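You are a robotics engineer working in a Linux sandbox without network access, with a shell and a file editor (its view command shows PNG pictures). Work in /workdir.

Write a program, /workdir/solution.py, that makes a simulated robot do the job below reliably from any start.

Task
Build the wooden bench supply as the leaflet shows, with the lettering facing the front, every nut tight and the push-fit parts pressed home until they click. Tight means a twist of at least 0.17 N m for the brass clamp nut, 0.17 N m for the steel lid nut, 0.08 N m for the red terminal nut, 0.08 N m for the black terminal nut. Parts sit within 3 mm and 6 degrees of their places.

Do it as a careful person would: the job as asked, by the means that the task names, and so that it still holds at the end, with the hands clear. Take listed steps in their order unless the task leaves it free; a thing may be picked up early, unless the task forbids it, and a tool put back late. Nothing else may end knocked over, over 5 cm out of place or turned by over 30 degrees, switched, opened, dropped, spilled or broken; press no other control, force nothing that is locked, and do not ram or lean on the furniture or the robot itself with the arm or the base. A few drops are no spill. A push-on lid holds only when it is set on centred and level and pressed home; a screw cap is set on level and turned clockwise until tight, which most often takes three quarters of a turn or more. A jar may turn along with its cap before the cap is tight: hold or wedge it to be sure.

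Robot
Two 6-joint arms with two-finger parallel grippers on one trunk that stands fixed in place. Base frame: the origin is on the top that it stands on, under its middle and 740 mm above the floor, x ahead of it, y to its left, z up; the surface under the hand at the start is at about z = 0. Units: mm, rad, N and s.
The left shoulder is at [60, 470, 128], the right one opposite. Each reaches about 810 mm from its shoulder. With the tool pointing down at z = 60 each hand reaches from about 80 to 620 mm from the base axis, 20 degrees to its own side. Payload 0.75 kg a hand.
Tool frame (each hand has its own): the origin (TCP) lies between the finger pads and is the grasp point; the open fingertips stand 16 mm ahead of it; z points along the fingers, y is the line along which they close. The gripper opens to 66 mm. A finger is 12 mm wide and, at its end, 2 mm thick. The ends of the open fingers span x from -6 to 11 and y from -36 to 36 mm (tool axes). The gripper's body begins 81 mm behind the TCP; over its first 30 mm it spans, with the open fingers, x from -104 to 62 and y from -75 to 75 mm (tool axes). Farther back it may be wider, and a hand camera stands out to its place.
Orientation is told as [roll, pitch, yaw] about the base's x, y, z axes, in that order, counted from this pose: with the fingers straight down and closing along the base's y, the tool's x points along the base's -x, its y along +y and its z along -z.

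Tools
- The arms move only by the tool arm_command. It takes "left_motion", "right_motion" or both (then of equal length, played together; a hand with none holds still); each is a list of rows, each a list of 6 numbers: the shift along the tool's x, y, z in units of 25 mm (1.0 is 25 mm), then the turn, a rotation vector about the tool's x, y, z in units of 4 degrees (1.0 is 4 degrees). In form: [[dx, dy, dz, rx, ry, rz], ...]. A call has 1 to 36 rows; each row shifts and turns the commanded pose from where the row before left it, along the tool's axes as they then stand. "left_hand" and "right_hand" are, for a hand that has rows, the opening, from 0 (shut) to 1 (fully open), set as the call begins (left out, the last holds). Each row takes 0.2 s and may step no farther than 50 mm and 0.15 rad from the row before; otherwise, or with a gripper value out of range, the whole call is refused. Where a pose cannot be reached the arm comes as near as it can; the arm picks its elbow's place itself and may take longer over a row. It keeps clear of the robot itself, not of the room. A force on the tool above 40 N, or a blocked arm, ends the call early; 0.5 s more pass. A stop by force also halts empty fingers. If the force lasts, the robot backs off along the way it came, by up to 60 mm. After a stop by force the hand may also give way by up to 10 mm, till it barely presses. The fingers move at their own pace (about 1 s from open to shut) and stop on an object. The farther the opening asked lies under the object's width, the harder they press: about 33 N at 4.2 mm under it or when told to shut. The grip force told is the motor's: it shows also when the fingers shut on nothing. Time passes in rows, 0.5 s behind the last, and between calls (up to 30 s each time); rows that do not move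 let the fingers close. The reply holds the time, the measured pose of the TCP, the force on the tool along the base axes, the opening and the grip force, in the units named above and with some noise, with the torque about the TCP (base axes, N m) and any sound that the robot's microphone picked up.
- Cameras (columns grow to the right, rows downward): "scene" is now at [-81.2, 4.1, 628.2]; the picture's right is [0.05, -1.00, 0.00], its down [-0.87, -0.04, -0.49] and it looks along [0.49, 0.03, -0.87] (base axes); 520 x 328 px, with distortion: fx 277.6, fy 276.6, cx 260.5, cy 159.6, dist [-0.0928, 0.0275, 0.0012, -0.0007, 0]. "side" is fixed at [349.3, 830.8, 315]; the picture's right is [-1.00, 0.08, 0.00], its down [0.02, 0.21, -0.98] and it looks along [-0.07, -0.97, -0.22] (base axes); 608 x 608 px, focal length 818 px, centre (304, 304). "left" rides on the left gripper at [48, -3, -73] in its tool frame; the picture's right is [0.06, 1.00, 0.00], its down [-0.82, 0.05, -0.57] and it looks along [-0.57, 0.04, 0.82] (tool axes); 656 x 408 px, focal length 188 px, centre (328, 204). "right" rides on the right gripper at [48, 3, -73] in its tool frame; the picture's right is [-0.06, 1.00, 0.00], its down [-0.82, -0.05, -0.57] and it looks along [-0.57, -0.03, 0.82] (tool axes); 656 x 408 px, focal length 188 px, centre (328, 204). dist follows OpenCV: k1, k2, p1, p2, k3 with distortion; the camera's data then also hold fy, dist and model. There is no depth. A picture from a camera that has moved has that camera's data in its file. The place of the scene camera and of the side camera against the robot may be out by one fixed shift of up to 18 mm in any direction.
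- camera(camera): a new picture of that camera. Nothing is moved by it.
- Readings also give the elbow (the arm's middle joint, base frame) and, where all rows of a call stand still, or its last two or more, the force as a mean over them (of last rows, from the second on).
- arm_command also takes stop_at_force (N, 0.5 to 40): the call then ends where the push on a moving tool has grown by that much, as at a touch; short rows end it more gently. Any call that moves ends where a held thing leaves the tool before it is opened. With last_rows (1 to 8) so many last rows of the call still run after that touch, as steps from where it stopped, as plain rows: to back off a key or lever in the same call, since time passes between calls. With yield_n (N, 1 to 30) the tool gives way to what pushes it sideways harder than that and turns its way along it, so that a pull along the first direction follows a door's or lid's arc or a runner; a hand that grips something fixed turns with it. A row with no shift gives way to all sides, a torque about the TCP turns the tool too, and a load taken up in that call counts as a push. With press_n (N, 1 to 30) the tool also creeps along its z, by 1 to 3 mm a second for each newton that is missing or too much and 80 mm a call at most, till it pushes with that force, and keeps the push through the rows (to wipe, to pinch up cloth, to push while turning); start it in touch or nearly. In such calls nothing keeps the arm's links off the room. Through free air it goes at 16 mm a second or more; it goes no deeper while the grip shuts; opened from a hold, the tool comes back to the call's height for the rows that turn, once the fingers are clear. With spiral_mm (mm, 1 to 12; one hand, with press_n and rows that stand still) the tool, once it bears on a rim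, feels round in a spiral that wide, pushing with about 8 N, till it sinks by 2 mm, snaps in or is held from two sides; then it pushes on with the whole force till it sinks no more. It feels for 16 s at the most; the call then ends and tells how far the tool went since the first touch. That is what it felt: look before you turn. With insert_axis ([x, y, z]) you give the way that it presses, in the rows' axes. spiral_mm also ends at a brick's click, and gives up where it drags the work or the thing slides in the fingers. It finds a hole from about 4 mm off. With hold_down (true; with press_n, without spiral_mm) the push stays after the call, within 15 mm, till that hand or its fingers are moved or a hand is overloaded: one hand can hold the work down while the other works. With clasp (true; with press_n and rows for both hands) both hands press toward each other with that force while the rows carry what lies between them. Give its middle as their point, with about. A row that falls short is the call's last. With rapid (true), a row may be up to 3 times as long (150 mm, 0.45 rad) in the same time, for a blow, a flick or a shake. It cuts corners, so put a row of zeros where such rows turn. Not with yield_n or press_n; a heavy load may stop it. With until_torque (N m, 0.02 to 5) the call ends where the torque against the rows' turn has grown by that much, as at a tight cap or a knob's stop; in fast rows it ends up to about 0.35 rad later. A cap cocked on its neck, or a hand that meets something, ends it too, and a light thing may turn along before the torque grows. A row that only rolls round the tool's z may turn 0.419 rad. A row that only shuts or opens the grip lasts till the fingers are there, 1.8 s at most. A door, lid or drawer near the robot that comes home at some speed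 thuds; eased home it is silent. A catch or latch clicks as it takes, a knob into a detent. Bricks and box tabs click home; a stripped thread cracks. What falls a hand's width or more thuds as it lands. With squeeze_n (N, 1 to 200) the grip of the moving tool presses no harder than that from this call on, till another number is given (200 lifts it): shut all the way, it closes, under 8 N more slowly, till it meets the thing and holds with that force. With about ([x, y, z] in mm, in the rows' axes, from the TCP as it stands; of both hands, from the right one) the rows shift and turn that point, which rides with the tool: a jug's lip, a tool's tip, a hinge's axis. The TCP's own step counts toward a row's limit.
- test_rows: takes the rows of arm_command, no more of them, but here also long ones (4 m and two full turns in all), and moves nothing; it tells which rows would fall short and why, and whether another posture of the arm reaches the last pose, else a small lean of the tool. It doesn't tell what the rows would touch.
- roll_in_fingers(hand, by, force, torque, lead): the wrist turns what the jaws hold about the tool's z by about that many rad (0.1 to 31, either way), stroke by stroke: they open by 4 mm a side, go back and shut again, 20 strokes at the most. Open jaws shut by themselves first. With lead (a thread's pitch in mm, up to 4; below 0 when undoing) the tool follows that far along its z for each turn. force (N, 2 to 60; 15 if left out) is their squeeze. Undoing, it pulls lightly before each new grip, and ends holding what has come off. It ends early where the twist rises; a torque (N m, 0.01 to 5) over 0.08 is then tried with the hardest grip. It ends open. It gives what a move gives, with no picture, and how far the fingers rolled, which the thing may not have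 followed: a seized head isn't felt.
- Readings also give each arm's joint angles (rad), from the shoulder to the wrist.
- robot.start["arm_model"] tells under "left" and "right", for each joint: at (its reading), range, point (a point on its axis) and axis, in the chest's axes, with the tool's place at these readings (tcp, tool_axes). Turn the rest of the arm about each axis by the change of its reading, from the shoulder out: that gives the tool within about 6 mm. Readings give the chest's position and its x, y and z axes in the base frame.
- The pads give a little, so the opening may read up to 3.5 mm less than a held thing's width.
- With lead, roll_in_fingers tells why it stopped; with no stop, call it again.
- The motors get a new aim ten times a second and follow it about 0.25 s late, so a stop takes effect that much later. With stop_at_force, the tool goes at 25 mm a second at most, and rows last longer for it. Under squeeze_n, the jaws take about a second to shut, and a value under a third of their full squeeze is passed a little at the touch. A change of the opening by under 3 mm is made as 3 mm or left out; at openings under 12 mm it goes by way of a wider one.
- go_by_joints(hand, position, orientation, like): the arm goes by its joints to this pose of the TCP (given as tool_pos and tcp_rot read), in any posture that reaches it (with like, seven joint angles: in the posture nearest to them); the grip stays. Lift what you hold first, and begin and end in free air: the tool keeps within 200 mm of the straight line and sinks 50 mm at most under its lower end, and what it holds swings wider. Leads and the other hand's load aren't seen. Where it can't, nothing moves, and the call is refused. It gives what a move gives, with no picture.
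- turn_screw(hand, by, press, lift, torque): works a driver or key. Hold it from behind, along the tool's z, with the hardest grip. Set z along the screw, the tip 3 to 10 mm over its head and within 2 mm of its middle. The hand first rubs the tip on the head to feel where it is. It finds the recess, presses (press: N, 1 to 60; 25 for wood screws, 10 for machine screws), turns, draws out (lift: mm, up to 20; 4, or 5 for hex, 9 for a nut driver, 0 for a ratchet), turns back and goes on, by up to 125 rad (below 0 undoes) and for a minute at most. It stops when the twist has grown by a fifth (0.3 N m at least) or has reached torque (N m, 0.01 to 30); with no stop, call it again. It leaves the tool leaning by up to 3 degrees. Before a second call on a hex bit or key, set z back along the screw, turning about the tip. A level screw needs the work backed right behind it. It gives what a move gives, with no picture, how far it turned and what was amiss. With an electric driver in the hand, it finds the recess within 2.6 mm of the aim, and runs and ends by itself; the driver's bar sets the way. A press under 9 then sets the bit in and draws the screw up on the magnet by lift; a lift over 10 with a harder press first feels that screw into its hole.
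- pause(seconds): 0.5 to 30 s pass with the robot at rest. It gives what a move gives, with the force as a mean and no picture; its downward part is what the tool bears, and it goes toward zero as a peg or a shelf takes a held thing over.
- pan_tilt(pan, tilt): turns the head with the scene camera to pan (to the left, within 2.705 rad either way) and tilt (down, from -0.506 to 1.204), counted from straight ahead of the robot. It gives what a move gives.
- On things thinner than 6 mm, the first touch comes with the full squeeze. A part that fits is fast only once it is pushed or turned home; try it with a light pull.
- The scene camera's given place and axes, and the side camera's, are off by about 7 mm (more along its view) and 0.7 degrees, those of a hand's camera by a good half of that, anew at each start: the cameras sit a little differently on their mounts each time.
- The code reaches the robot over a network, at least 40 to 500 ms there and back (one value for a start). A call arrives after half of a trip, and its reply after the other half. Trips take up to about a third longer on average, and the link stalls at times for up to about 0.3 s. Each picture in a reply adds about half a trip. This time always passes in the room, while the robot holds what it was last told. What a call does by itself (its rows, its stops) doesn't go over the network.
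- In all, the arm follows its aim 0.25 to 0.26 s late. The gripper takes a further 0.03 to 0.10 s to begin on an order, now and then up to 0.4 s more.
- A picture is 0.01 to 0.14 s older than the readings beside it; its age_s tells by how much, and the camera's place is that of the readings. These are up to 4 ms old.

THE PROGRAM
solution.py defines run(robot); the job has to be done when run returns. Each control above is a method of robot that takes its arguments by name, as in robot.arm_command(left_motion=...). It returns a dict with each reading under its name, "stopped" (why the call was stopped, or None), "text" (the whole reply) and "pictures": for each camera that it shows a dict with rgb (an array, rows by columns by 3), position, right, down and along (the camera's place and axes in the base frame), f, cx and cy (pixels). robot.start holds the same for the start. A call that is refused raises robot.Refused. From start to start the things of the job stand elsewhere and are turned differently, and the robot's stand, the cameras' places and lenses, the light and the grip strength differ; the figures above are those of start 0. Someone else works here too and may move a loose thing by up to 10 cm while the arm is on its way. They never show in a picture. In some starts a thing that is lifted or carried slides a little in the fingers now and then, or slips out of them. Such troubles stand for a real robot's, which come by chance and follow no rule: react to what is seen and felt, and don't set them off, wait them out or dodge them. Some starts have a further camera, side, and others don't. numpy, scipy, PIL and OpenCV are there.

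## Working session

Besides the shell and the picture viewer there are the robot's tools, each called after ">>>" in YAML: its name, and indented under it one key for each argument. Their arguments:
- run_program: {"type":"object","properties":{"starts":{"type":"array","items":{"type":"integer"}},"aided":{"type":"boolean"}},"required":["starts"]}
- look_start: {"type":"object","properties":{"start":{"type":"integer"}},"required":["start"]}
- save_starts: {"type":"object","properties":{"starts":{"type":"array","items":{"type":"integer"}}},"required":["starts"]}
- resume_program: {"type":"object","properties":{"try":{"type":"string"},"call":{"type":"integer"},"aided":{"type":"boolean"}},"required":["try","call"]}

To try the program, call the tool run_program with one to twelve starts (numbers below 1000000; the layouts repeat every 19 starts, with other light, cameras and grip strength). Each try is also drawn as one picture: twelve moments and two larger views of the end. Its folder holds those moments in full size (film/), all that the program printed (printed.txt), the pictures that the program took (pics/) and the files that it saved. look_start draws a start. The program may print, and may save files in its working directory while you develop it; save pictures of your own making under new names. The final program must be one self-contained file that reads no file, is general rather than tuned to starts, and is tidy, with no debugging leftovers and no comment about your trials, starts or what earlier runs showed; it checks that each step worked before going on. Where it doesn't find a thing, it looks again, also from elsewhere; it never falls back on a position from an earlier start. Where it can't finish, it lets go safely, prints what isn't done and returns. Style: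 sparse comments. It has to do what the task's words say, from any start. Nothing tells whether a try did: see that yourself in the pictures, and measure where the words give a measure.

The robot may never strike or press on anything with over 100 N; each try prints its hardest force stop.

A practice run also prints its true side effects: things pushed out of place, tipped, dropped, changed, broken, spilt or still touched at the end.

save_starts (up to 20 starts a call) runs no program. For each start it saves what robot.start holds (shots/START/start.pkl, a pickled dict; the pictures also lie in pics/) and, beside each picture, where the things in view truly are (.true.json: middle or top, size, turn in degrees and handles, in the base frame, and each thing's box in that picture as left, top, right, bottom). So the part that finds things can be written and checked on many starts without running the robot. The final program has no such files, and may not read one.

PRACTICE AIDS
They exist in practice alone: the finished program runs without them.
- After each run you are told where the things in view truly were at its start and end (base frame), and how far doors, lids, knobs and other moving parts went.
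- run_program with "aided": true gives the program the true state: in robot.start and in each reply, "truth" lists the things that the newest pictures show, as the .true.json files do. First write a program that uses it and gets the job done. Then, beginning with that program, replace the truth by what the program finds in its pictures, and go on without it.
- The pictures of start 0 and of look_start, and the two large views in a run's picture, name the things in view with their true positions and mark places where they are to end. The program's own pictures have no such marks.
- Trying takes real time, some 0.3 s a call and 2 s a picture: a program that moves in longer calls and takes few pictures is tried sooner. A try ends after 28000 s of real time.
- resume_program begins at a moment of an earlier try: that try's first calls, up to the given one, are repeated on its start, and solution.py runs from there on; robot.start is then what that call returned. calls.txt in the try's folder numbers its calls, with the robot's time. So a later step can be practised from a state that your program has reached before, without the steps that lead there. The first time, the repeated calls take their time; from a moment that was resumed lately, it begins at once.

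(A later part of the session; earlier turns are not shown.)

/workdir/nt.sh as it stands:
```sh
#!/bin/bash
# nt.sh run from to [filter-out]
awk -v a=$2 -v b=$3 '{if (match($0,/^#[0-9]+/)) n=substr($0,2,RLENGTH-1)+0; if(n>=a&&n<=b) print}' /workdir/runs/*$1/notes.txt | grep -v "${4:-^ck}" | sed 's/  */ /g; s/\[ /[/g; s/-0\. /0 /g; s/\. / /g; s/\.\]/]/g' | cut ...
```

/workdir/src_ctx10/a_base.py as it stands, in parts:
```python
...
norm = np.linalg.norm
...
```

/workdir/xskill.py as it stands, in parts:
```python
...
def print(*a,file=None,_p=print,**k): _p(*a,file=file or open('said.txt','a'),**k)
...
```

```bash
cd /workdir; for d in runs/038*; do echo $d; cat $d/sum.txt | sed 's/ true / /; s/  */ /g; s/ yaw / y/; s/ tilt / t/; s/-0/0/g' | cut -c1-90 | tr '\n' ';' | fold -w 400; echo; done
```

```text
runs/038_start114
#138 transformer 1 0 0 y- t0 75s;#152 disc TROUBLE the disc did not come between the fingers;#189 disc 1 0 0 y- t0 101s fetch2;#289 brass nut 0 0 0 y- t0 289s stroke8;#334 board 1 0 1 y0 t2 107s;#392 heat sink snap 0 1 0 y0 t0 117s probe2;#439 capacitor snap 0 0 0 y0 t0 83s;#508 back panel 0 0 0 y0 t0 h60 187s press1;#573 front panel 1 1 0 y0 t1 h60 187s press1;#612 lid -1 0 0 y0 t0 92s;#704 lid n
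ut 0 0 0 y- t0 399s stroke6;#808 lid nut 0 0 0 y- t0 429s stroke6;#888 outlet snap -1 0 1 y0 t0 139s fetch3 put_down2;#920 voltmeter snap -1 0 1 y-1 t0 83s;#976 switch TROUBLE the switch stood beside its place;#1013 switch snap -2 -1 0 y0 t0 255s fetch2 put_down1 probe2 press1;#1132 red nut 503s stroke8;#1245 black nut 488s stroke8;#1278 knob snap -2 -1 1 y- t0 59s;
runs/038_start116
#162 transformer 1 -1 0 y- t0 77s;#211 disc 0 0 0 y- t0 102s probe2;#356 brass nut 0 0 0 y- t0 336s fetch2 put_down1 probe2 stroke8;#434 board 0 1 0 y0 t2 154s probe2 press1;#497 heat sink snap 1 0 0 y1 t0 100s probe2;#559 capacitor snap 1 0 0 y-1 t0 103s probe2;#633 back panel 0 0 0 y0 t0 h60 236s press1;#721 front panel 0 1 0 y0 t0 h60 208s press2;#760 lid 0 1 0 y0 t0 72s;#891 lid nut 0 0 0 y- t
0 397s fetch2 put_down1 stroke6;#998 lid nut 0 0 0 y- t0 419s stroke6;#1058 outlet snap 0 1 1 y0 t0 100s fetch2 put_down1;#1094 voltmeter snap -1 1 1 y0 t0 64s;#1175 switch snap -1 0 0 y0 t0 126s fetch3 put_down2;#1315 red nut 525s fetch2 put_down1 stroke8;#1427 black nut 455s stroke8;#1465 knob snap -1 0 1 y- t0 96s;
runs/038_start117
#161 transformer TROUBLE the transformer is not on its seat;#249 transformer 0 0 0 y- t0 197s fetch2 probe3 find1;#283 disc TROUBLE the disc slipped out of the fingers;#356 disc 0 0 0 y- t0 138s fetch2 find1;#504 brass nut 1 -1 0 y- t0 408s probe2 stroke9;#587 board 1 0 1 y0 t2 129s probe2;#709 heat sink snap -1 -1 0 y0 t0 284s probe8;#808 capacitor snap -1 -1 0 y-1 t0 193s fetch5 probe3;#874 back
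 panel 0 0 0 y0 t0 h60 175s press1;#959 front panel 0 0 0 y0 t0 h60 208s press1;#1000 lid -1 1 0 y0 t0 62s;#1141 lid nut 0 0 0 y- t0 516s fetch2 put_down1 stroke6;#1318 lid nut TROUBLE the lid nut slipped out of the fingers;#1503 outlet snap -1 0 1 y-180 t0 70s fetch4 put_down2 probe3 stroke16;#1537 voltmeter snap -1 0 1 y1 t0 61s;#1617 switch snap 0 1 0 y0 t0 128s fetch3 put_down2;#1752 red nut 5
15s stroke9;#1873 black nut 543s stroke8;#1910 knob snap 0 2 1 y- t0 86s;
runs/038_start118
#161 transformer 0 0 0 y- t0 103s;#228 disc 0 0 0 y- t0 114s probe2;#372 brass nut 0 0 0 y- t0 431s fetch2 put_down1 stroke8;#417 board 0 0 0 y0 t1 97s;#473 heat sink snap 0 0 0 y0 t0 108s;#598 capacitor snap 0 0 0 y-1 t0 330s probe8;#667 back panel 1 0 0 y0 t1 h60 199s press1;#727 front panel 0 0 0 y0 t0 h60 184s press1;#762 lid 1 -1 0 y0 t0 59s;#907 lid nut 0 1 0 y- t0 624s fetch2 put_down1 stro
ke7;#1074 lid nut 0 0 0 y- t0 666s find1 stroke6;#1130 outlet snap 1 0 1 y0 t0 126s fetch2 put_down1;#1174 voltmeter snap 1 -1 1 y0 t0 103s probe2;#1263 switch snap 1 -1 0 y0 t0 158s fetch3 put_down2;#1400 red nut 543s fetch2 put_down1 stroke8;#1524 black nut 633s stroke8;#1557 knob snap 1 -1 1 y- t0 99s;
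runs/038_start119
#140 transformer 1 0 0 y- t0 78s;#201 disc 0 0 0 y- t0 131s probe3;#347 brass nut 0 0 0 y- t0 371s stroke10;#430 board -1 0 0 y0 t1 172s probe5;#479 heat sink snap 0 0 0 y0 t0 95s;#524 capacitor TROUBLE the capacitor slipped out of the fingers;#583 capacitor TROUBLE the capacitor was not found;#641 capacitor TROUBLE the capacitor was not found;#699 capacitor TROUBLE the capacitor was not found;#75
7 capacitor TROUBLE the capacitor was not found;#815 capacitor TROUBLE the capacitor was not found;#873 capacitor TROUBLE the capacitor was not found;#996 back panel TROUBLE the back panel is not on its seat;#1054 back panel TROUBLE the back panel was not found;#1112 back panel TROUBLE the back panel was not found;#1170 back panel TROUBLE the back panel was not found;#1228 back panel TROUBLE the b
ack panel was not found;#1286 back panel TROUBLE the back panel was not found;#1344 back panel TROUBLE the back panel was not found;#1409 front panel 0 0 0 y0 t0 h60 171s fetch5 find12 probe6 press3;#1449 lid 1 -1 0 y0 t0 59s;#1559 lid nut -1 -1 0 y- t0 482s stroke6;#1717 lid nut TROUBLE the lid nut slipped out of the fingers;#1794 lid nut TROUBLE the lid nut slipped out of the fingers;#1822 lid n
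ut -1 0 0 y- t0 868s fetch2 put_down1 stroke12;#1883 outlet snap 0 -1 1 y-180 t0 117s fetch2 put_down1;#1904 voltmeter TROUBLE the voltmeter did not come between the fingers;#1927 voltmeter TROUBLE the voltmeter did not come between the fingers;#1950 voltmeter TROUBLE the voltmeter did not come between the fingers;#1973 voltmeter TROUBLE the voltmeter did not come between the fingers;#1996 voltmet
er TROUBLE the voltmeter did not come between the fingers;#2019 voltmeter TROUBLE the voltmeter did not come between the fingers;#2042 voltmeter TROUBLE the voltmeter did not come between the fingers;
runs/038_start120
#222 transformer TROUBLE the transformer did not go home;#248 transformer 1 0 0 y- t0 196s fetch2 find1 press2;#282 disc -1 0 0 y- t0 63s;#404 brass nut -1 -1 0 y- t0 363s stroke8;#481 board -1 0 -1 y0 t0 141s press2;#545 heat sink snap -1 0 0 y0 t0 119s probe2;#690 capacitor snap 0 0 0 y0 t0 386s probe12;#690 back panel TROUBLE no grip was found for the back panel;#705 back panel TROUBLE no grip 
was found for the back panel;#719 back panel TROUBLE no grip was found for the back panel;#733 back panel TROUBLE no grip was found for the back panel;#747 back panel TROUBLE no grip was found for the back panel;#761 back panel TROUBLE no grip was found for the back panel;#775 back panel TROUBLE no grip was found for the back panel;#840 front panel 0 0 0 y0 t0 h60 166s find6 press1;#875 lid 2 0 0 
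y1 t0 65s;#1071 lid nut TROUBLE the lid nut slipped out of the fingers;#1302 lid nut 0 0 0 y- t0 483s fetch3 probe3 stroke23 put_down1;#1391 outlet snap 2 1 1 y1 t0 125s fetch3 put_down2;#1423 voltmeter snap 1 1 1 y0 t0 46s;#1484 switch snap 2 0 0 y0 t0 100s fetch2 put_down1;#1629 red nut 453s fetch2 put_down1 stroke8;#1743 black nut 515s stroke8;#1780 knob snap 1 1 1 y- t0 87s;
runs/038_start121
#149 transformer 1 1 0 y- t0 100s;#185 disc -1 1 0 y- t0 61s;#302 brass nut 0 0 0 y- t0 340s stroke8;#344 board 0 0 1 y0 t2 97s;#394 heat sink snap -1 0 0 y-1 t0 93s;#446 capacitor snap 0 0 0 y-1 t0 89s;#524 back panel -1 0 0 y0 t0 h60 274s press1;#598 front panel 0 1 0 y0 t0 h60 214s press1;#644 lid -1 1 0 y0 t0 123s;#765 lid nut 1 0 0 y- t0 499s probe2 stroke6;#944 lid nut 0 0 0 y- t0 628s fetch
2 put_down1 stroke8;#948 outlet TROUBLE the right arm was stopped on its way;#955 outlet TROUBLE the right arm was stopped on its way;#962 outlet TROUBLE the right arm was stopped on its way;#969 outlet TROUBLE the right arm was stopped on its way;#976 outlet TROUBLE the right arm was stopped on its way;#1094 outlet TROUBLE the outlet did not go home;#1135 outlet snap 1 0 1 y0 t0 405s fetch9 find1
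 put_down1 probe2 press2;#1166 voltmeter snap 0 0 1 y0 t0 66s;#1279 switch snap 2 0 0 y1 t0 198s fetch3 put_down2 probe2 press1;#1412 red nut 581s stroke10;#1514 black nut 541s stroke8;#1554 knob snap 2 1 1 y- t0 85s;
runs/038_start122
#139 transformer -1 0 0 y- t0 58s;#154 disc TROUBLE the disc slipped out of the fingers;#202 disc -2 0 0 y- t0 177s fetch2 find1;#309 brass nut -1 0 0 y- t0 308s stroke8;#375 board 0 1 0 y0 t4 107s press1;#435 heat sink snap 1 0 0 y-1 t1 101s probe2;#493 capacitor snap 0 0 0 y0 t0 102s probe2;#515 back panel TROUBLE the right arm was stopped on its way;#569 back panel 0 0 0 y-180 t0 h60 185s press
1;#641 front panel 0 0 0 y0 t0 h60 199s press1;#677 lid 0 0 0 y0 t0 57s;#691 lid nut TROUBLE the lid nut slipped out of the fingers;#845 lid nut 0 -1 0 y- t0 505s fetch4 find1 put_down2 stroke6;#945 lid nut 1 0 0 y- t0 389s stroke6;#950 outlet TROUBLE the right arm was stopped on its way;#1040 outlet snap 0 0 1 y-180 t0 139s fetch4 put_down2;#1072 voltmeter snap 0 0 1 y0 t0 81s;#1134 switch snap 0
 1 0 y-1 t0 119s fetch2 put_down1;#1252 red nut 513s stroke8;#1385 black nut 517s probe2 stroke8;#1414 knob snap 0 0 1 y- t0 68s;
```

View /workdir/runs/038_start114/film.png

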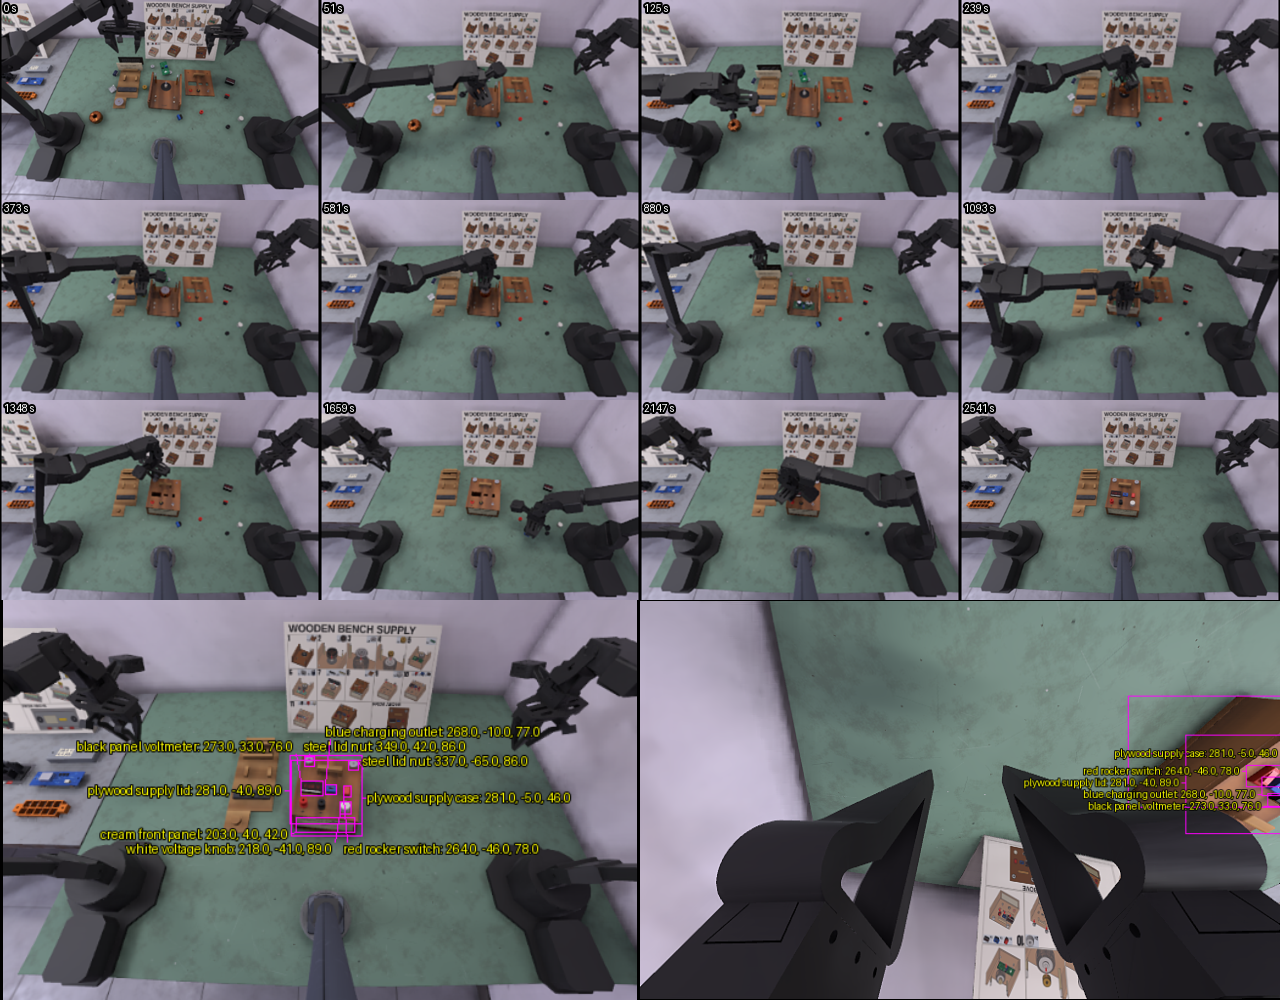

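```bash
cd /workdir && ./nt.sh 038_start117 1141 1441 '^ck\|dip\|track\|close_in' | awk 'NR<150' | cut -c1-100
```

```text
#1146 measure lid nut True 0.70 [-0.5 0.8 -0.9 0 -0.1 0 ]
#1156 hold 0.58 [0.6 -0.6 0.2 0 0.9 -0.1] 20.2
#1156 fetch lid nut left True lean 1 [0.4 -0.6 0.3 0 1.3 -0.1]
#1158 hold 0.66 [0.2 -0.2 -0.1 0 0.7 -0.1] 20.2
#1165 put_down done
#1171 measure lid nut True 0.73 [0.6 -0.6 -1 0.1 0 0 ]
#1180 hold 0.59 [-0.1 -0.2 -1.1 -0.1 -0.2 0 ] 20.0
#1180 fetch lid nut right True lean 1 [0.2 -0.2 -1.6 -0.1 -0.2 0 ]
#1182 hold 0.62 [0 0 0.2 0 0.9 0 ] 20.0
#1184 hold 0.67 [0.1 0 0.1 0 0.6 0 ] 20.0
#1184 presented [-0.2 1.5 25 -0.2 0 0.4] true -1 2 24 yaw - tilt 2
#1197 hold 0.62 [0 0 -0.3 0 -0.4 0 ] 19.9
 seen [5.3 1.9 14.2 1.6 0.6 0.2] true -3 6 13 yaw - tilt 4
#1206 hold 0.55 [-0.1 0 0.1 0 -0.2 0 ] 19.9
 seen [-0.1 0.1 11.5 -0.7 0.4 0.2] true 0 1 9 yaw - tilt 4
 ! case moved [2 -1 -1] by call 1207
#1208 hold 0.50 [0 0.1 -0.4 0.1 1 0 ] 20.0
 seen [-1.6 -0.1 3.4 -1.3 0.4 0.6] true 0 0 3 yaw - tilt 0
#1208 lower done
#1210 roll 2.79 lag 0.013 tw 0.07 [-1.8 -0.3 1.5] [-5 -6 8] 20.0 
#1213 nut at 3.9 [[81.0, 96.0], [78.0, 93.0]]
#1219 roll 2.80 lag 0.004 tw 0.11 [0.9 1.4 3.6] [4 4 10] 20.0 
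#1222 nut at 3.3 [[80.0, 95.0], [78.0, 93.0]]
#1228 roll 2.80 lag 0.004 tw 0.12 [0.8 0.4 2.3] [-5 -6 3] 20.0 
#1231 nut at 3.0 [[79.0, 94.0], [78.0, 93.0]]
 ! case moved [1 -1 2] by call 1238
#1238 roll 2.79 lag 0.010 tw 0.07 [0.8 2.7 1.1] [-2 -4 7] 20.0 
#1241 nut at 2.1 [[78.0, 93.0], [78.0, 93.0]]
#1247 roll 0.46 lag 0.000 tw -0.15 [-0.7 1.1 1.5] [2 3 2] 20.4 stopped in row 18 (right hand): the t
#1249 roll 0.51 lag 0.015 tw 0.24 [-0.7 1.1 1.4] [3 2 14] 20.4 
#1250 roll 0.55 lag 0.011 tw 0.27 [-0.7 1.1 1.4] [-7 -8 7] 20.4 
#1251 roll 0.59 lag 0.018 tw 0.39 [-0.5 1.1 1.3] [0 -1 11] 20.4 
#1255 nut at 1.8 [[78.0, 93.0], [78.0, 93.0]]
#1261 roll -2.71 lag 0.000 tw -0.02 [1.2 -0.1 3.1] [5 7 5] 19.9 stopped in row 3 (right hand): the t
#1263 roll -2.67 lag 0.018 tw 0.19 [1 -0.3 2.6] [-6 -7 8] 19.9 
#1264 roll -2.63 lag 0.018 tw 0.20 [1.1 -0.3 2.4] [-5 -8 7] 20.0 
#1265 roll -2.59 lag 0.020 tw 0.21 [1.5 -0.2 2.3] [3 2 12] 20.0 
#1266 roll -2.55 lag 0.020 tw 0.22 [2.1 -0.2 2.2] [-1 -4 10] 20.0 
#1267 roll -2.51 lag 0.022 tw 0.21 [2.4 -0.3 2.2] [-4 -8 7] 20.0 
#1268 roll -2.06 lag 0.000 tw 0.07 [6.7 -4 1.4] [2 3 2] 17.2 stopped in row 9 (right hand): the torq
#1271 nut at 1.8 [[78.0, 93.0], [78.0, 93.0]]
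#1277 roll -2.69 lag 0.011 tw 0.09 [0.9 -0.4 1.7] [-3 -4 6] 20.2 
#1278 roll -2.57 lag 0.000 tw -0.28 [1.1 -0.3 1.6] [2 2 1] 19.9 stopped in row 3 (right hand): the t
#1280 roll -2.53 lag 0.018 tw 0.19 [1.3 -0.3 1.2] [-1 -3 9] 19.9 
#1281 roll -2.49 lag 0.023 tw 0.18 [1.5 -0.3 1.1] [3 3 14] 19.9 
#1282 roll -2.45 lag 0.023 tw 0.21 [1.7 -0.4 0.9] [2 3 13] 19.9 
#1283 roll -2.42 lag 0.026 tw 0.22 [2 -0.4 0.8] [3 3 13] 19.9 
#1284 roll -2.36 lag 0.014 tw 0.01 [2.6 -0.7 0.7] [-4 -4 7] 19.6 
#1285 roll -2.07 lag 0.000 tw -0.04 [6.2 -3.3 0.4] [1 3 3] 17.1 stopped in row 6 (right hand): the t
#1288 nut at 1.8 [[78.0, 93.0], [78.0, 93.0]]
#1294 roll -2.69 lag 0.008 tw 0.07 [0.2 -0.5 1.4] [-1 -2 7] 20.4 
#1295 roll -2.50 lag 0.000 tw -0.24 [1.8 -0.7 1.1] [2 2 1] 20.0 stopped in row 5 (right hand): the t
#1297 roll -2.47 lag 0.027 tw 0.17 [2 -0.7 0.7] [1 2 13] 19.9 
#1298 roll -2.43 lag 0.027 tw 0.23 [1.8 -0.8 0.6] [-6 -7 8] 20.0 
#1299 roll -2.39 lag 0.025 tw 0.20 [2.2 -0.9 0.5] [-2 -3 8] 20.0 
#1300 roll -2.35 lag 0.025 tw 0.23 [2.4 -1 0.4] [-3 -6 7] 20.0 
#1301 roll -2.30 lag 0.020 tw 0.11 [3.4 -1.3 0 ] [3 4 13] 19.6 
#1302 roll -2.01 lag 0.000 tw 0.07 [6.6 -4.3 -0.4] [4 4 3] 17.4 stopped in row 6 (right hand): the t
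#1305 nut at 1.9 [[78.0, 93.0], [78.0, 93.0]]
#1311 roll -2.68 lag 0.002 tw 0.07 [0.5 -0.4 2.4] [-5 -8 4] 20.3 
#1312 roll -2.53 lag 0.000 tw -0.29 [1.9 -0.6 2.3] [4 5 4] 19.9 stopped in row 4 (right hand): the t
#1314 roll -2.50 lag 0.025 tw 0.17 [2 -0.6 1.9] [-4 -6 9] 19.9 
#1315 roll -2.46 lag 0.027 tw 0.23 [2 -0.7 1.8] [-6 -8 8] 19.9 
#1316 roll -2.43 lag 0.029 tw 0.18 [2.3 -0.7 1.6] [1 2 14] 19.9 
#1317 roll -2.38 lag 0.024 tw 0.12 [2.4 -0.9 1.4] [-5 -7 7] 19.6 
 ! case moved [-2 -1 -3] by call 1318
#1318 TROUBLE the lid nut slipped out of the fingers
#1326 inspect 0.53 [0.8 -1 0.7 0.4 0.6 0 ] true -0 -0 0 yaw - tilt 0
#1338 lower done
#1340 roll 0.17 lag 0.000 tw -0.11 [1.2 -1.9 0.5] [2 2 2] 20.2 stopped in row 2 (right hand): the to
#1342 roll 0.21 lag 0.018 tw 0.28 [1.2 -1.8 0.1] [-6 -9 8] 20.2 
#1343 roll 0.25 lag 0.021 tw 0.33 [1.2 -1.9 0 ] [-2 -4 11] 20.3 
#1344 roll 0.29 lag 0.022 tw 0.33 [1 -1.9 0 ] [-2 -4 10] 20.4 
#1345 roll 0.33 lag 0.023 tw 0.31 [1.1 -1.9 -0.2] [-2 -4 11] 20.6 
#1346 roll 0.37 lag 0.019 tw 0.28 [1.3 -2.3 -0.3] [-6 -9 7] 20.6 
#1350 nut at 1.8 [[78.0, 93.0], [78.0, 93.0]]
#1356 roll -2.77 lag 0.000 tw -0.08 [-0.9 1.2 1.6] [4 5 1] 19.9 stopped in row 2 (right hand): the t
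#1358 roll -2.73 lag 0.011 tw 0.02 [-1.3 2.4 1.3] [-1 -5 7] 19.0 
#1359 roll -2.69 lag 0.015 tw 0.11 [-1.5 3.6 0.7] [2 3 8] 18.3 
#1360 roll -2.65 lag 0.018 tw 0.15 [-1.9 4.5 0.5] [6 5 11] 17.9 
#1361 roll -2.61 lag 0.013 tw 0.18 [-1.9 4.9 0.4] [3 2 8] 17.6 
#1362 roll -2.57 lag 0.011 tw 0.13 [-1.6 5.3 0.4] [0 0 6] 17.4 
#1363 roll -2.52 lag 0.000 tw 0.04 [-1.9 5.9 0.5] [2 3 2] 17.1 stopped in row 3 (right hand): the to
#1366 nut at 1.6 [[78.0, 93.0], [78.0, 93.0]]
#1372 roll -2.76 lag 0.000 tw -0.01 [-0.2 0.4 1.4] [5 7 3] 20.7 stopped in row 2 (right hand): the t
#1374 roll -2.72 lag 0.016 tw 0.26 [-0.6 0.9 1 ] [-4 -6 9] 20.6 
#1375 roll -2.67 lag 0.008 tw 0.04 [-0.5 1.5 1.1] [-1 -1 11] 20.4 
#1376 roll -2.64 lag 0.015 tw 0.10 [-0.5 1.8 1.1] [0 0 9] 20.4 
#1377 roll -2.60 lag 0.019 tw 0.14 [-0.5 2.5 1 ] [-4 -6 7] 20.3 
#1378 roll -2.56 lag 0.010 tw 0.11 [-0.5 2.9 1 ] [1 0 9] 20.0 
#1379 roll -2.41 lag 0.000 tw 0.08 [-0.4 4.8 1.2] [2 3 1] 19.6 stopped in row 4 (right hand): the to
#1382 nut at 1.9 [[78.0, 93.0], [78.0, 93.0]]
#1388 roll -2.76 lag 0.000 tw -0.09 [-0.3 1.5 1.6] [5 6 2] 20.4 stopped in row 2 (right hand): the t
#1390 roll -2.74 lag 0.026 tw 0.27 [-0.5 1.9 1.4] [-4 -6 9] 20.4 
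#1391 roll -2.69 lag 0.015 tw 0.08 [-0.8 2.4 1.2] [0 -1 10] 20.0 
#1392 roll -2.65 lag 0.022 tw 0.09 [-0.8 3.2 1 ] [-2 -4 7] 19.5 
#1393 roll -2.61 lag 0.020 tw 0.07 [-1.4 5 0.5] [4 3 9] 18.5 
#1394 roll -2.57 lag 0.018 tw 0.13 [-1.3 5.4 0.4] [-2 -4 6] 18.2 
#1398 nut at 1.7 [[78.0, 93.0], [78.0, 93.0]]
#1403 roll -2.78 lag 0.000 tw -0.14 [-0.7 0.1 1.7] [-2 -3 0] 20.4 stopped in row 2 (right hand): the
#1405 roll -2.74 lag 0.022 tw 0.25 [-1 0.7 1.5] [-5 -8 8] 20.4 
#1406 roll -2.70 lag 0.020 tw 0.23 [-1 1.1 1.6] [-2 -3 10] 20.4 
#1407 roll -2.66 lag 0.013 tw 0.04 [-1.1 1.6 1.4] [2 0 9] 20.2 
#1408 roll -2.62 lag 0.014 tw 0.16 [-1 2.1 1.4] [-4 -7 7] 20.2 
#1409 roll -2.58 lag 0.015 tw 0.09 [-0.9 2.7 1.5] [-5 -5 6] 19.7 
#1410 roll -2.42 lag 0.000 tw -0.12 [-0.7 4.8 1.5] [5 7 5] 19.5 stopped in row 4 (right hand): the t
#1413 nut at 1.8 [[78.0, 93.0], [78.0, 93.0]]
#1419 roll -2.78 lag 0.000 tw -0.09 [-1.7 1.4 2 ] [5 8 5] 20.3 stopped in row 2 (right hand): the to
#1421 roll -2.74 lag 0.019 tw 0.23 [-1.9 1.8 1.8] [-2 -4 9] 20.3 
#1422 roll -2.70 lag 0.019 tw 0.08 [-2 2.8 1.5] [-4 -6 6] 20.0 
#1423 roll -2.66 lag 0.020 tw 0.17 [-2.1 3.2 1.4] [1 -2 8] 19.9 
#1424 roll -2.62 lag 0.016 tw 0.07 [-2 3.9 1 ] [-2 -4 7] 19.6 
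#1425 roll -2.57 lag 0.014 tw 0.12 [-1.9 4.6 1 ] [2 1 9] 19.3 
#1426 roll -2.46 lag 0.000 tw -0.04 [-1.8 6.4 1.2] [5 6 4] 18.6 stopped in row 3 (right hand): the t
#1429 nut at 1.8 [[78.0, 93.0], [78.0, 93.0]]
#1435 roll -2.75 lag 0.000 tw -0.03 [-1.4 0.6 1.6] [6 7 5] 20.3 stopped in row 3 (right hand): the t
#1437 roll -2.70 lag 0.007 tw 0.10 [-1.8 1.3 1.6] [-3 -7 6] 20.2 
#1438 roll -2.66 lag 0.010 tw 0.12 [-2 2.4 1.1] [4 4 13] 19.7 
#1439 roll -2.62 lag 0.006 tw 0.06 [-2.6 3.6 1.2] [3 2 9] 19.0 
#1440 roll -2.58 lag 0.004 tw 0.06 [-2.5 4.2 1.1] [-2 -4 7] 18.8 
#1441 roll -2.54 lag 0.009 tw 0.16 [-2.2 4.5 0.9] [-1 -2 6] 18.5 
```

```bash
cd /workdir; cat > tq5.py <<'E'
import re,sys,glob,numpy as np
for d in sorted(glob.glob('runs/%s_*'%sys.argv[1])):
    out=[];seq=[];last=None;drag=[]
    for l in open(d+'/notes.txt'):
        m=re.match(r'#(\d+)\s+roll (\S+) lag (\S+) tw (\S+) \[(.*?)\] \[(.*?)\] (\S+) ?(.*)',l)
        if m:
            n,r,lag,tw=int(m[1]),float(m[2]),float(m[3]),float(m[4]);p=np.array(m[5].split(),float)
            if 'stopped' not in m[8] and last and n-last[0]<=2 and 0<r-last[1]<0.075: seq.append((r,tw,np.linalg.norm(p[:2]-last[2][:2]),lag))
            elif seq: out.append(seq);seq=[]
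            last=n,r,p
        elif seq and ('nut at' in l or '==' in l): out.append(seq);seq=[]
        if l.startswith('==') and 'nut' in l:
            print(d[-3:],' '.join(l.split()[2:4]),' | '.join('r%.1f '%s[0][0]+' '.join('%d'%(100*x[1]) for x in s)+' w%.1f'%sum(x[2] for x in s) for s in out[-6:]));out=[]
E
python3 tq5.py 038
```

```text
114 brass nut r1.2 32 37 w0.2 | r-2.5 22 26 35 w0.2
114 lid nut r0.2 24 23 27 24 35 w0.3 | r-2.7 28 26 30 30 25 w1.6
114 lid nut r-0.1 25 27 25 26 23 w0.9 | r-2.6 21 26 25 27 24 w1.5
114 red nut r1.3 23 24 26 w0.3 | r-2.6 16 18 13 9 24 w0.3
114 black nut r1.3 23 20 22 24 36 w0.6 | r-2.7 26 w0.1
116 brass nut r1.6 28 28 27 36 w0.3 | r-2.7 27 32 32 30 28 w2.0
116 lid nut r0.3 26 24 17 28 31 w0.4 | r-2.7 26 27 31 24 24 w1.3
116 lid nut r0.2 20 24 25 24 24 w0.7 | r-2.7 28 25 25 24 21 w1.6
116 red nut r1.7 36 w0.1 | r-2.7 30 w0.4
116 black nut r2.2 31 w0.1 | r-2.7 27 w0.1
117 brass nut r-0.7 28 28 30 28 34 w0.6 | r-2.5 27 28 28 38 w1.4
117 lid nut r0.3 18 22 25 22 23 w0.7 | r0.7 31 30 34 34 w0.3 | r-2.7 22 16 10 7 8 w1.7 | r-2.4 20 27 25 22 19 w2.5
117 red nut r-2.7 25 23 4 16 9 w2.7 | r-2.7 23 8 17 7 12 w3.3 | r-2.7 10 12 6 6 16 w4.3 | r-2.6 7 5 10 7 12 w0.6 | r1.2 34 w0.4 | r-2.7 23 19 30 w0.3
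117 black nut r1.4 22 w0.0 | r-2.6 23 w0.1
118 brass nut r1.6 31 31 36 35 31 w1.1 | r-2.8 37 w0.2
118 lid nut r-1.8 20 24 24 24 24 w0.5 | r-1.4 30 32 26 28 12 w1.8 | r-2.7 22 34 39 w0.5
118 lid nut r1.2 21 24 27 25 28 w0.8 | r-2.7 12 11 12 6 7 w0.4 | r-2.5 21 24 25 26 28 w0.7
118 red nut r1.3 23 w0.2 | r-2.6 28 w0.3
118 black nut r1.3 22 21 21 21 31 w0.4 | r-2.5 34 w0.1
119 brass nut r-2.3 28 32 28 14 -3 w8.2 | r-2.6 19 15 14 1 2 w1.3 | r-2.3 22 32 35 32 28 w1.3
119 lid nut r-0.3 26 23 26 30 30 w0.7 | r-2.6 24 30 28 28 30 w1.4
119 lid nut r0.2 30 31 26 23 26 w1.2 | r-2.3 25 25 20 12 1 w3.3 | r-2.4 25 30 34 w0.9 | r-2.6 -7 2 5 0 9 w2.2 | r-2.3 23 14 11 -2 -4 w5.1 | r0.2 26 33 28 30 31 w1.1
120 brass nut r1.1 25 24 21 16 14 w0.8 | r1.6 25 28 30 36 w0.5 | r-2.7 26 28 28 30 33 w1.5
120 lid nut r-2.3 23 22 23 21 20 w2.0 | r-2.6 15 12 12 8 w0.5 | r0.3 20 21 21 25 28 w0.7 | r-2.7 20 23 19 19 22 w1.8 | r-2.5 15 28 13 14 4 w2.3 | r-2.5 16 24 26 24 26 w1.7
120 red nut r1.4 20 18 17 23 22 w0.2 | r-2.7 13 19 20 15 15 w1.1
120 black nut r1.4 21 19 22 21 21 w0.3 | r-2.7 27 w0.1
121 brass nut r1.6 36 31 31 14 10 w2.3 | r-2.8 30 35 36 31 31 w2.0
121 lid nut r-0.1 24 25 26 30 33 w0.6 | r-2.5 32 31 30 26 26 w1.2
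121 lid nut r-0.1 24 24 31 28 25 w0.3 | r-2.5 24 21 5 10 4 w4.0 | r-2.5 21 21 26 31 26 w1.7 | r-2.4 16 28 27 13 0 w2.7
121 red nut r2.0 34 w0.2 | r-2.4 32 w0.4 | r-2.4 31 w0.1
121 black nut r2.2 39 w0.2 | r-2.7 30 w0.2
122 brass nut r1.3 17 19 22 22 26 w0.1 | r-2.7 15 7 14 22 26 w1.1 | r-2.2 39 w0.6
122 lid nut r0.1 30 28 30 30 38 w0.5 | r-2.6 25 23 21 17 16 w0.2 | r-2.3 30 30 42 w0.9
122 lid nut r0.3 23 27 28 26 32 w0.4 | r-2.7 21 28 28 30 31 w0.8
122 red nut r1.3 19 23 21 19 21 w0.4 | r-2.7 36 w0.3
122 black nut r1.3 23 23 22 23 23 w0.3 | r-2.7 12 16 21 25 w0.9
```

```bash
cd /workdir; head -c 700 tq4.py; grep -l "roll" e*.py; grep -m3 -A22 "^#125[01] " runs/038_start117/log.txt | head -40
```

```text
from data import *
def log(run,h):
    f=open(run+'/rec.pkl','rb');out=[];q0=None
    while 1:
        try: n,k,arg,r=pickle.load(f)
        except EOFError: break
        T=rpose(r,h);q=joints(h,T)
        if q is None: continue
        J=jacobian(h,q);F=np.array(r[h+'_ft_force']);tau=-(J[:3].T@F/1000+J[3:].T@(np.array(r[h+'_wrist_torque'])+np.cross(-.2*T[:3,2],F)))
        if h+'_motion' in arg and q0 is not None and not r['stopped']:
            C=T0
            for row in arg[h+'_motion']: C=C@frame(np.array(row[:3])*25,rot(np.array(row[3:])*4*DEG))
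            a=joints(h,C)
            if a is not None:
                L=links(h,q);rad=[(L[k][:3,3]-shoulder(h))@L[0][:3,0] for k in(2,4,5#1250 arm_command {'right_motion': 5}
time_s: 2117.8
left_tool_pos: [317.5, 423.0, 202.8]
left_tcp_rot: [-0.033, 0.017, -0.462]
left_ft_force: [0.2, 0.5, -0.9]
left_mean force: [0.22, -0.23, 0.15]
left_wrist_torque: [0.03, 0.0, -0.01]
left_finger_gap: 30.2
left_grip_force: 0.0
left_joint angles: [0.159, -0.3, 0.0, 1.969, 0.026, 1.497, -0.305]
left_elbow: [29.0, 475.1, 432.1]
right_tool_pos: [398.0, -26.4, 100.2]
right_tcp_rot: [0.037, -0.009, 0.356]
right_ft_force: [-6.8, -8.1, 6.9]
right_mean force: [-4.9, -6.77, 8.28]
right_wrist_torque: [0.02, -0.04, 0.27]
right_finger_gap: 20.4
right_grip_force: 33.1
right_joint angles: [0.909, 0.773, 0.0, 0.801, 0.026, 1.541, 0.552]
right_elbow: [215.2, -270.9, 300.9]
right joints allow a turn about the tool's z of: [2.443, -3.491]
chest position: [0.1, -0.1, 128.0]
chest axes: [[1.0, 0.0, 0.0001], [0.0, 1.0, 0.0], [-0.0001, 0.0, 1.0]]
--
#1251 arm_command {'right_motion': 5}
time_s: 2119.4
left_tool_pos: [317.5, 423.0, 202.8]
left_tcp_rot: [-0.033, 0.017, -0.462]
left_ft_force: [0.4, -0.1, 1.4]
left_mean force: [0.27, 0.08, 0.13]
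left_wrist_torque: [0.0, -0.04, -0.04]
left_finger_gap: 30.2
left_grip_force: 0.1
left_joint angles: [0.159, -0.3, 0.0, 1.969, 0.026, 1.497, -0.305]
left_elbow: [29.0, 475.1, 432.1]
right_tool_pos: [398.1, -26.4, 100.1]
right_tcp_rot: [0.038, -0.009, 0.323]
right_ft_force: [-0.1, -1.4, 10.8]
right_mean force: [2.29, 1.54, 13.41]
right_wrist_torque: [-0.08, -0.03, 0.39]
```

```bash
cd /workdir && ./nt.sh 038_start119 479 530 '^ck\|track' | cut -c1-110; echo; ./nt.sh 038_start119 876 998 '^ck\|track' | cut -c1-110 | tail -62
```

```text
#485 measure capacitor True 0.59 [-0.5 -0.8 3.1 9.4 9.2 1.5]
#485 fetch capacitor right False lean 9 
#490 measure capacitor True 0.46 [-0.4 -0.5 -0.6 4.7 4.9 0.9]
#490 fetch capacitor right False lean 15 
#495 measure capacitor True 0.48 [0.2 0 -0.3 -2.8 -2.8 -0.2]
#506 hold 0.38 [-0.8 0 -0.8 0 0.9 -0.3] 20.5
#506 fetch capacitor right True lean 15 [-0.6 0 0 0 0.5 -0.3]
#508 hold 0.43 [0.1 0 -0.1 0.1 0.2 0 ] 20.5
#521 hold 0.38 [-1.2 -0.3 -0.3 -0.2 -0.2 -4.3] 20.5
#521 hand_over done
#523 hold 0.34 [0.5 -0.1 -0.4 0 0.3 -0.2] 20.5
#524 TROUBLE the capacitor slipped out of the fingers

#885 measure back panel True 0.68 [1.3 0.2 0.6 -0.2 -0.7 -2.1]
#894 hold 0.41 [0 -0.4 0 -0.1 0 0 ] 1.9
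#894 fetch back panel left True lean 13 [-0.8 -0.4 -1.3 -0.1 -0.1 0 ]
#896 hold 0.39 [0 0 0 0 0 0] 1.9
#898 hold 0.43 [0 -2 0 1.9 0 -0.5] 1.9
#901 hold 0.00 [0 0 0 0 0 0] 1.9
#901 presented [-1 6.6 75.1 -2.3 -0.1 0.7] true -1 10 75 yaw 0 tilt 1 h61
#905 close_in(3) [0.8 1 63.3 0.4 -0.2 -0.1]
#906 dip 5.8 2 [0.7 0.8 60.1] [-3 4 5] 
#907 dip 0.5 2.5 2.5 [-2.3 4.7 54 ] [-2 3 -0] 
#908 hold 0.40 [0 -0.6 0 0.6 0 0.1] 1.9
#909 hold 0.00 [0 0 0 0 0 0] 1.9
 seen [-2.5 4.5 53.8 -0.4 0.4 0.5] true -2 7 54 yaw 0 tilt 3 h61
#910 dip -5.0 [-2.1 4.6 59.2] [4 -7 -1] 
#918 close_in(8) [1.9 1.5 62 0.4 -0.6 0.2]
#919 dip 4.5 2 [2.1 0.9 59.8] [-4 6 2] 
#920 dip 0.5 2.5 2.5 [4.2 -2.3 58.2] [-1 2 3] 
#921 dip 2.0 5 0 [4.1 -2 55.7] [-2 3 5] 
#922 dip 2.0 6 2 [3.9 -1.4 47.2] [-2 3 2] 
#923 hold 0.32 [0 1.4 0.1 -1.4 0 -0.7] 1.9
 seen [4.3 -0.3 47.1 0.7 0.1 1 ] true 3 2 48 yaw -1 tilt 11 h85
#925 dip -5.0 [3.6 0.6 50.8] [4 -9 -1] 
#928 close_in(3) [0.7 1.8 62.1 -0.4 -0.6 0 ]
#929 dip 4.6 2 [1.7 2.4 58.7] [1 -1 2] 
#930 dip 0.5 2.5 2.5 [0.7 5.7 53.2] [1 -1 1] 
#931 hold 0.38 [0 -0.4 0 0.3 0 -0.2] 1.9
#932 hold 0.00 [0 0 0 0 0 0] 1.9
 seen [0.4 5.8 53.1 -0.8 -0.2 0.5] true -0 8 54 yaw -1 tilt 11 h85
#933 dip -5.0 [-1.2 4.4 54 ] [2 -3 -2] 
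#939 close_in(6) [-1.5 2.2 61.8 -1 -0.9 -0.3]
#940 dip 4.3 2 [3.1 -7.2 53.1] [-3 5 -0] 
#941 hold 0.33 [0 -0.3 0 0.2 0 0 ] 1.9
 seen [3 -7.9 53.1 -2.4 -0.4 -0.3] true 2 -4 53 yaw -2 tilt 11 h86
#943 dip -5.0 [2.6 -8.8 53.7] [2 -3 -2] 
#947 close_in(4) [-0.5 -0.5 63.4 0.2 -0.4 -0.1]
#948 dip 5.9 2 [1 -1.4 54.6] [-1 0 1] 
#949 hold 0.33 [0 0 0 0 0 0] 1.9
#950 hold 0.00 [0 0 0 0 0 0] 1.9
 seen [1.4 -1.1 54.8 -0.1 0 -0.2] true 0 1 55 yaw -2 tilt 11 h84
#953 dip 6.0 5 1.2 [5.3 2.1 39.9] [-1 -3 10] 
#955 dip 6.0 5 1.2 [9.3 1 34.3] [-2 2 9] 
 ! case moved [0 2 1] by call 957
#957 dip 6.0 5 1.2 [9.8 1.7 32.5] [1 -2 15] 
#958 hold 0.25 [0 2.4 0.1 -2.3 0 0.1] 1.9
#959 hold 0.00 [0 0 0 0 0 0] 1.9
 seen [11.7 3.6 32.3 3.2 -1.8 -0.1] true 10 3 34 yaw -4 tilt 26 h114
#961 dip 6.0 8 2 [8.4 4.1 20 ] [1 -3 10] 
#962 dip 4.0 2 0 [8.4 4.1 19.9] [0 -1 13] 
#963 dip 3.9 4 0 [8.3 4.3 19.8] [-1 1 16] 
#964 dip 3.8 5 1.2 [8.4 4.4 19.7] [-4 6 15] 
#965 dip 3.7 8 2 [8.5 4.5 19.4] [-5 10 17] 
#966 dip 3.4 11 2 [8.7 4.5 18.8] [-1 1 24] 
#966 lower done
#976 inspect 0.22 [2.1 1 20.5 1.5 -4.2 1.2] true 9 7 21 yaw -17 tilt 42 h127
#982 dip 8.0 5 0 [348 -29.7 96.4] [-2 -6 0] 
#983 dip 2.0 10 0 [347.2 -30.7 79.7] [-4 -7 -1] 
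#984 dip 0.0 13 1 [344.5 -32.8 60 ] [-2 -2 -0] 
#985 dip 0.0 18 0 [344.4 -31.8 58.8] [-5 -8 18] 
#987 press done
#991 inspect 0.17 [1 2.6 14.9 3.3 2.6 0.8] true -6 39 -33 yaw -16 tilt 82 h17
#996 TROUBLE the back panel is not on its seat
```

```bash
cd /workdir && cat data.py | head -60; ls runs/038_start119/k | awk -F_ '$1>=520 && $1<=1000' | tr '\n' ' '; ls runs/038_start119/pics | sed -n '1,3p;100,103p'; cat mont.py | head -20
```

```text
import os
from dev import *
def rpose(r,h): return frame(r[h+'_tool_pos'],Rotation.from_euler('xyz',r[h+'_tcp_rot']).as_matrix()@DOWN)
def load(path):
    S,tr=pickle.load(open(path+'/shots.pkl','rb'))
    for s in S: s['pic']['rgb']=cv2.imdecode(s['pic']['rgb'],1)
    return S,tr
def tpose(t): return shift(*t['centre'][:2])@spin(Z,t['yaw'])
def mask(v,T,gap):
    uv=np.mgrid[2:408:4,2:656:4][::-1].reshape(2,-1).T
    hit=cast_all(v,[(fingers(gap),T)],uv)[3].reshape(102,164)>=0
    v.blind=cv2.resize(cv2.dilate(hit.astype(np.uint8),np.ones((3,3))),(656,408),interpolation=cv2.INTER_NEAREST)
def balance(views):
    M=Mosaic(views,0,step=6);g=M.rgb[M.seen];g=g[(g[:,1]>g[:,0]*1.05)&(g[:,1]>g[:,2]*.97)&(g.min(1)>50)];return np.float32(MAT_COLOUR/np.median(g,0))
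def views12(st):
    S,tr=load(f'runs/012_start{st}');C=pickle.load(open(f'v/cal{st}.pkl','rb'))[0];V=[]
    for s,c in zip(S[1:],C):
        if s['tag']=='gap': continue
        v=View(s['pic']);v.pose=c[2];v.hand=s['h'];mask(v,c[3],66);V.append(v)
    for h in SIDE:
        g=balance([v for v in V if v.hand==h])
        for v in V:
            if v.hand==h: v.balance(g)
    return V,tr
def crop(v,c,half,size=300):
    u=v.project(np.array(c,float));z=apply(inv(v.pose),c)[2];r=half*v.f/z
    M=np.array([[-size/2/r,0,size/2+u[0]*size/2/r],[0,-size/2/r,size/2+u[1]*size/2/r]])
    return np.clip(cv2.warpAffine(v.rgb,M,(size,size),flags=cv2.INTER_CUBIC),0,255).astype(np.uint8)[...,::-1].copy()
def nearest(V,c,n,r=20):
    V=[v for v in V if v.sees(v.project(np.array(c)+r*np.array([[0,0,0],[1,0,0],[-1,0,0],[0,1,0],[0,-1,0]]))).all()]
    return sorted(V,key=lambda v:norm(v.pose[:3,3]-c))[:n]
def named(tr,n): return [t for t in tr if n in t['name']][0]
def rectify(v,T,x0,x1,y0,y1,z,s=8,grid=10):
    x,y=np.meshgrid(np.arange(x0,x1,1/s),np.arange(y1,y0,-1/s));uv=v.project(apply(T,np.dstack([x,y,x*0+z]))).astype(np.float32)
    im=np.clip(cv2.remap(v.rgb,uv,None,cv2.INTER_CUBIC),0,255).astype(np.uint8)[...,::-1].copy()
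    if grid:
        for a in range(int(np.ceil(x0/grid))*grid,int(x1),grid):
            cv2.putText(im,str(a),(int((a-x0)*s)-8,10),0,.33,(0,255,255),1)
            for b in range(int(np.ceil(y0/grid))*grid,int(y1),grid): cv2.drawMarker(im,(int((a-x0)*s),int((y1-b)*s)),(0,255,255),0,4)
        for b in range(int(np.ceil(y0/grid))*grid,int(y1),grid): cv2.putText(im,str(b),(0,int((y1-b)*s)+3),0,.33,(0,255,255),1)
    return im
def unpack(d):
    v=View(dict(rgb=cv2.imdecode(d['png'],1),f=d['f'],cx=d['centre'][0]+.5,cy=d['centre'][1]+.5,position=d['pose'][:3,3],right=d['pose'][:3,0],down=d['pose'][:3,1],along=d['pose'][:3,2]),d['gains'])
    v.gains=d['gains'];v.tool,v.gap,v.tag,v.hand=d['tool'],d['gap'],d['tag'],d['h'];v.hide([(fingers(v.gap),v.tool)]);return v
def views(path,tag=None): return [unpack(d) for d in pickle.load(open(path+'/views.pkl','rb')) if tag is None or d['tag']==tag]
def truth_of(st,name):
    return [x for x in json.load(open(f'/workdir/shots/{st}/pics/000_scene.true.json'))['things'] if name in x['name']]
def seeing(V,c,r,n):
    W=[v for v in V if v.sees(v.project(c+r*np.array([[0,0,0],[1,0,0],[-1,0,0],[0,1,0],[0,-1,0]]))).all()]
    return sorted(W,key=lambda v:norm(v.pose[:3,3]-c))[:n]
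def sheet(ims,n,size=240,name='a'):
    ims=[cv2.resize(i,(size,size),interpolation=cv2.INTER_AREA) for i in ims];ims+=[ims[0]*0]*(-len(ims)%n)
    cv2.imwrite(f'/workdir/v/{name}.png',np.vstack([np.hstack(ims[k:k+n]) for k in range(0,len(ims),n)]))
def survey_data(st):
    if st<19:
        V,tr=views12(st);return V,tr,None
    p=glob.glob(f'runs/*_start{st}/views.pkl')[-1][:-10];V=views(p);C,_,tr=pickle.load(open(p+'/truth.pkl','rb'))
    G=[]
    for h in SIDE:
        W=[v for v in V if v.hand==h];g=white_balance(W)
0521_hold_capacitor.pkl 0523_hold_capacitor.pkl 0885_measure_back_panel.pkl 0894_hold_back_panel.pkl 0896_hold_back_panel.pkl 0898_hold_back_panel.pkl 0901_hold_back_panel.pkl 0908_hold_back_panel.pkl 0909_hold_back_panel.pkl 0923_hold_back_panel.pkl 0931_hold_back_panel.pkl 0932_hold_back_panel.pkl 0941_hold_back_panel.pkl 0949_hold_back_panel.pkl 0950_hold_back_panel.pkl 0958_hold_back_panel.pkl 0959_hold_back_panel.pkl 0976_inspect_back_panel.pkl 0991_inspect_back_panel.pkl 0996_inspect_back_panel.pkl 000_left.json
000_left.png
000_right.json
1035_right.png
1037_right.json
1037_right.png
103_right.json
import cv2,sys,numpy as np
def mont(ims,cols,out,scale=1):
    h=max(i.shape[0] for i in ims);w=max(i.shape[1] for i in ims)
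    rows=(len(ims)+cols-1)//cols
    M=np.zeros((rows*h,cols*w,3),np.uint8)
    for k,i in enumerate(ims):
        M[k//cols*h:k//cols*h+i.shape[0],k%cols*w:k%cols*w+i.shape[1]]=i
    if scale!=1: M=cv2.resize(M,None,fx=scale,fy=scale,interpolation=cv2.INTER_CUBIC if scale>1 else cv2.INTER_AREA)
    cv2.imwrite(out,M)
if __name__=='__main__':
    mont([cv2.imread(f) for f in sys.argv[4:]],int(sys.argv[2]),sys.argv[1],float(sys.argv[3]))
```

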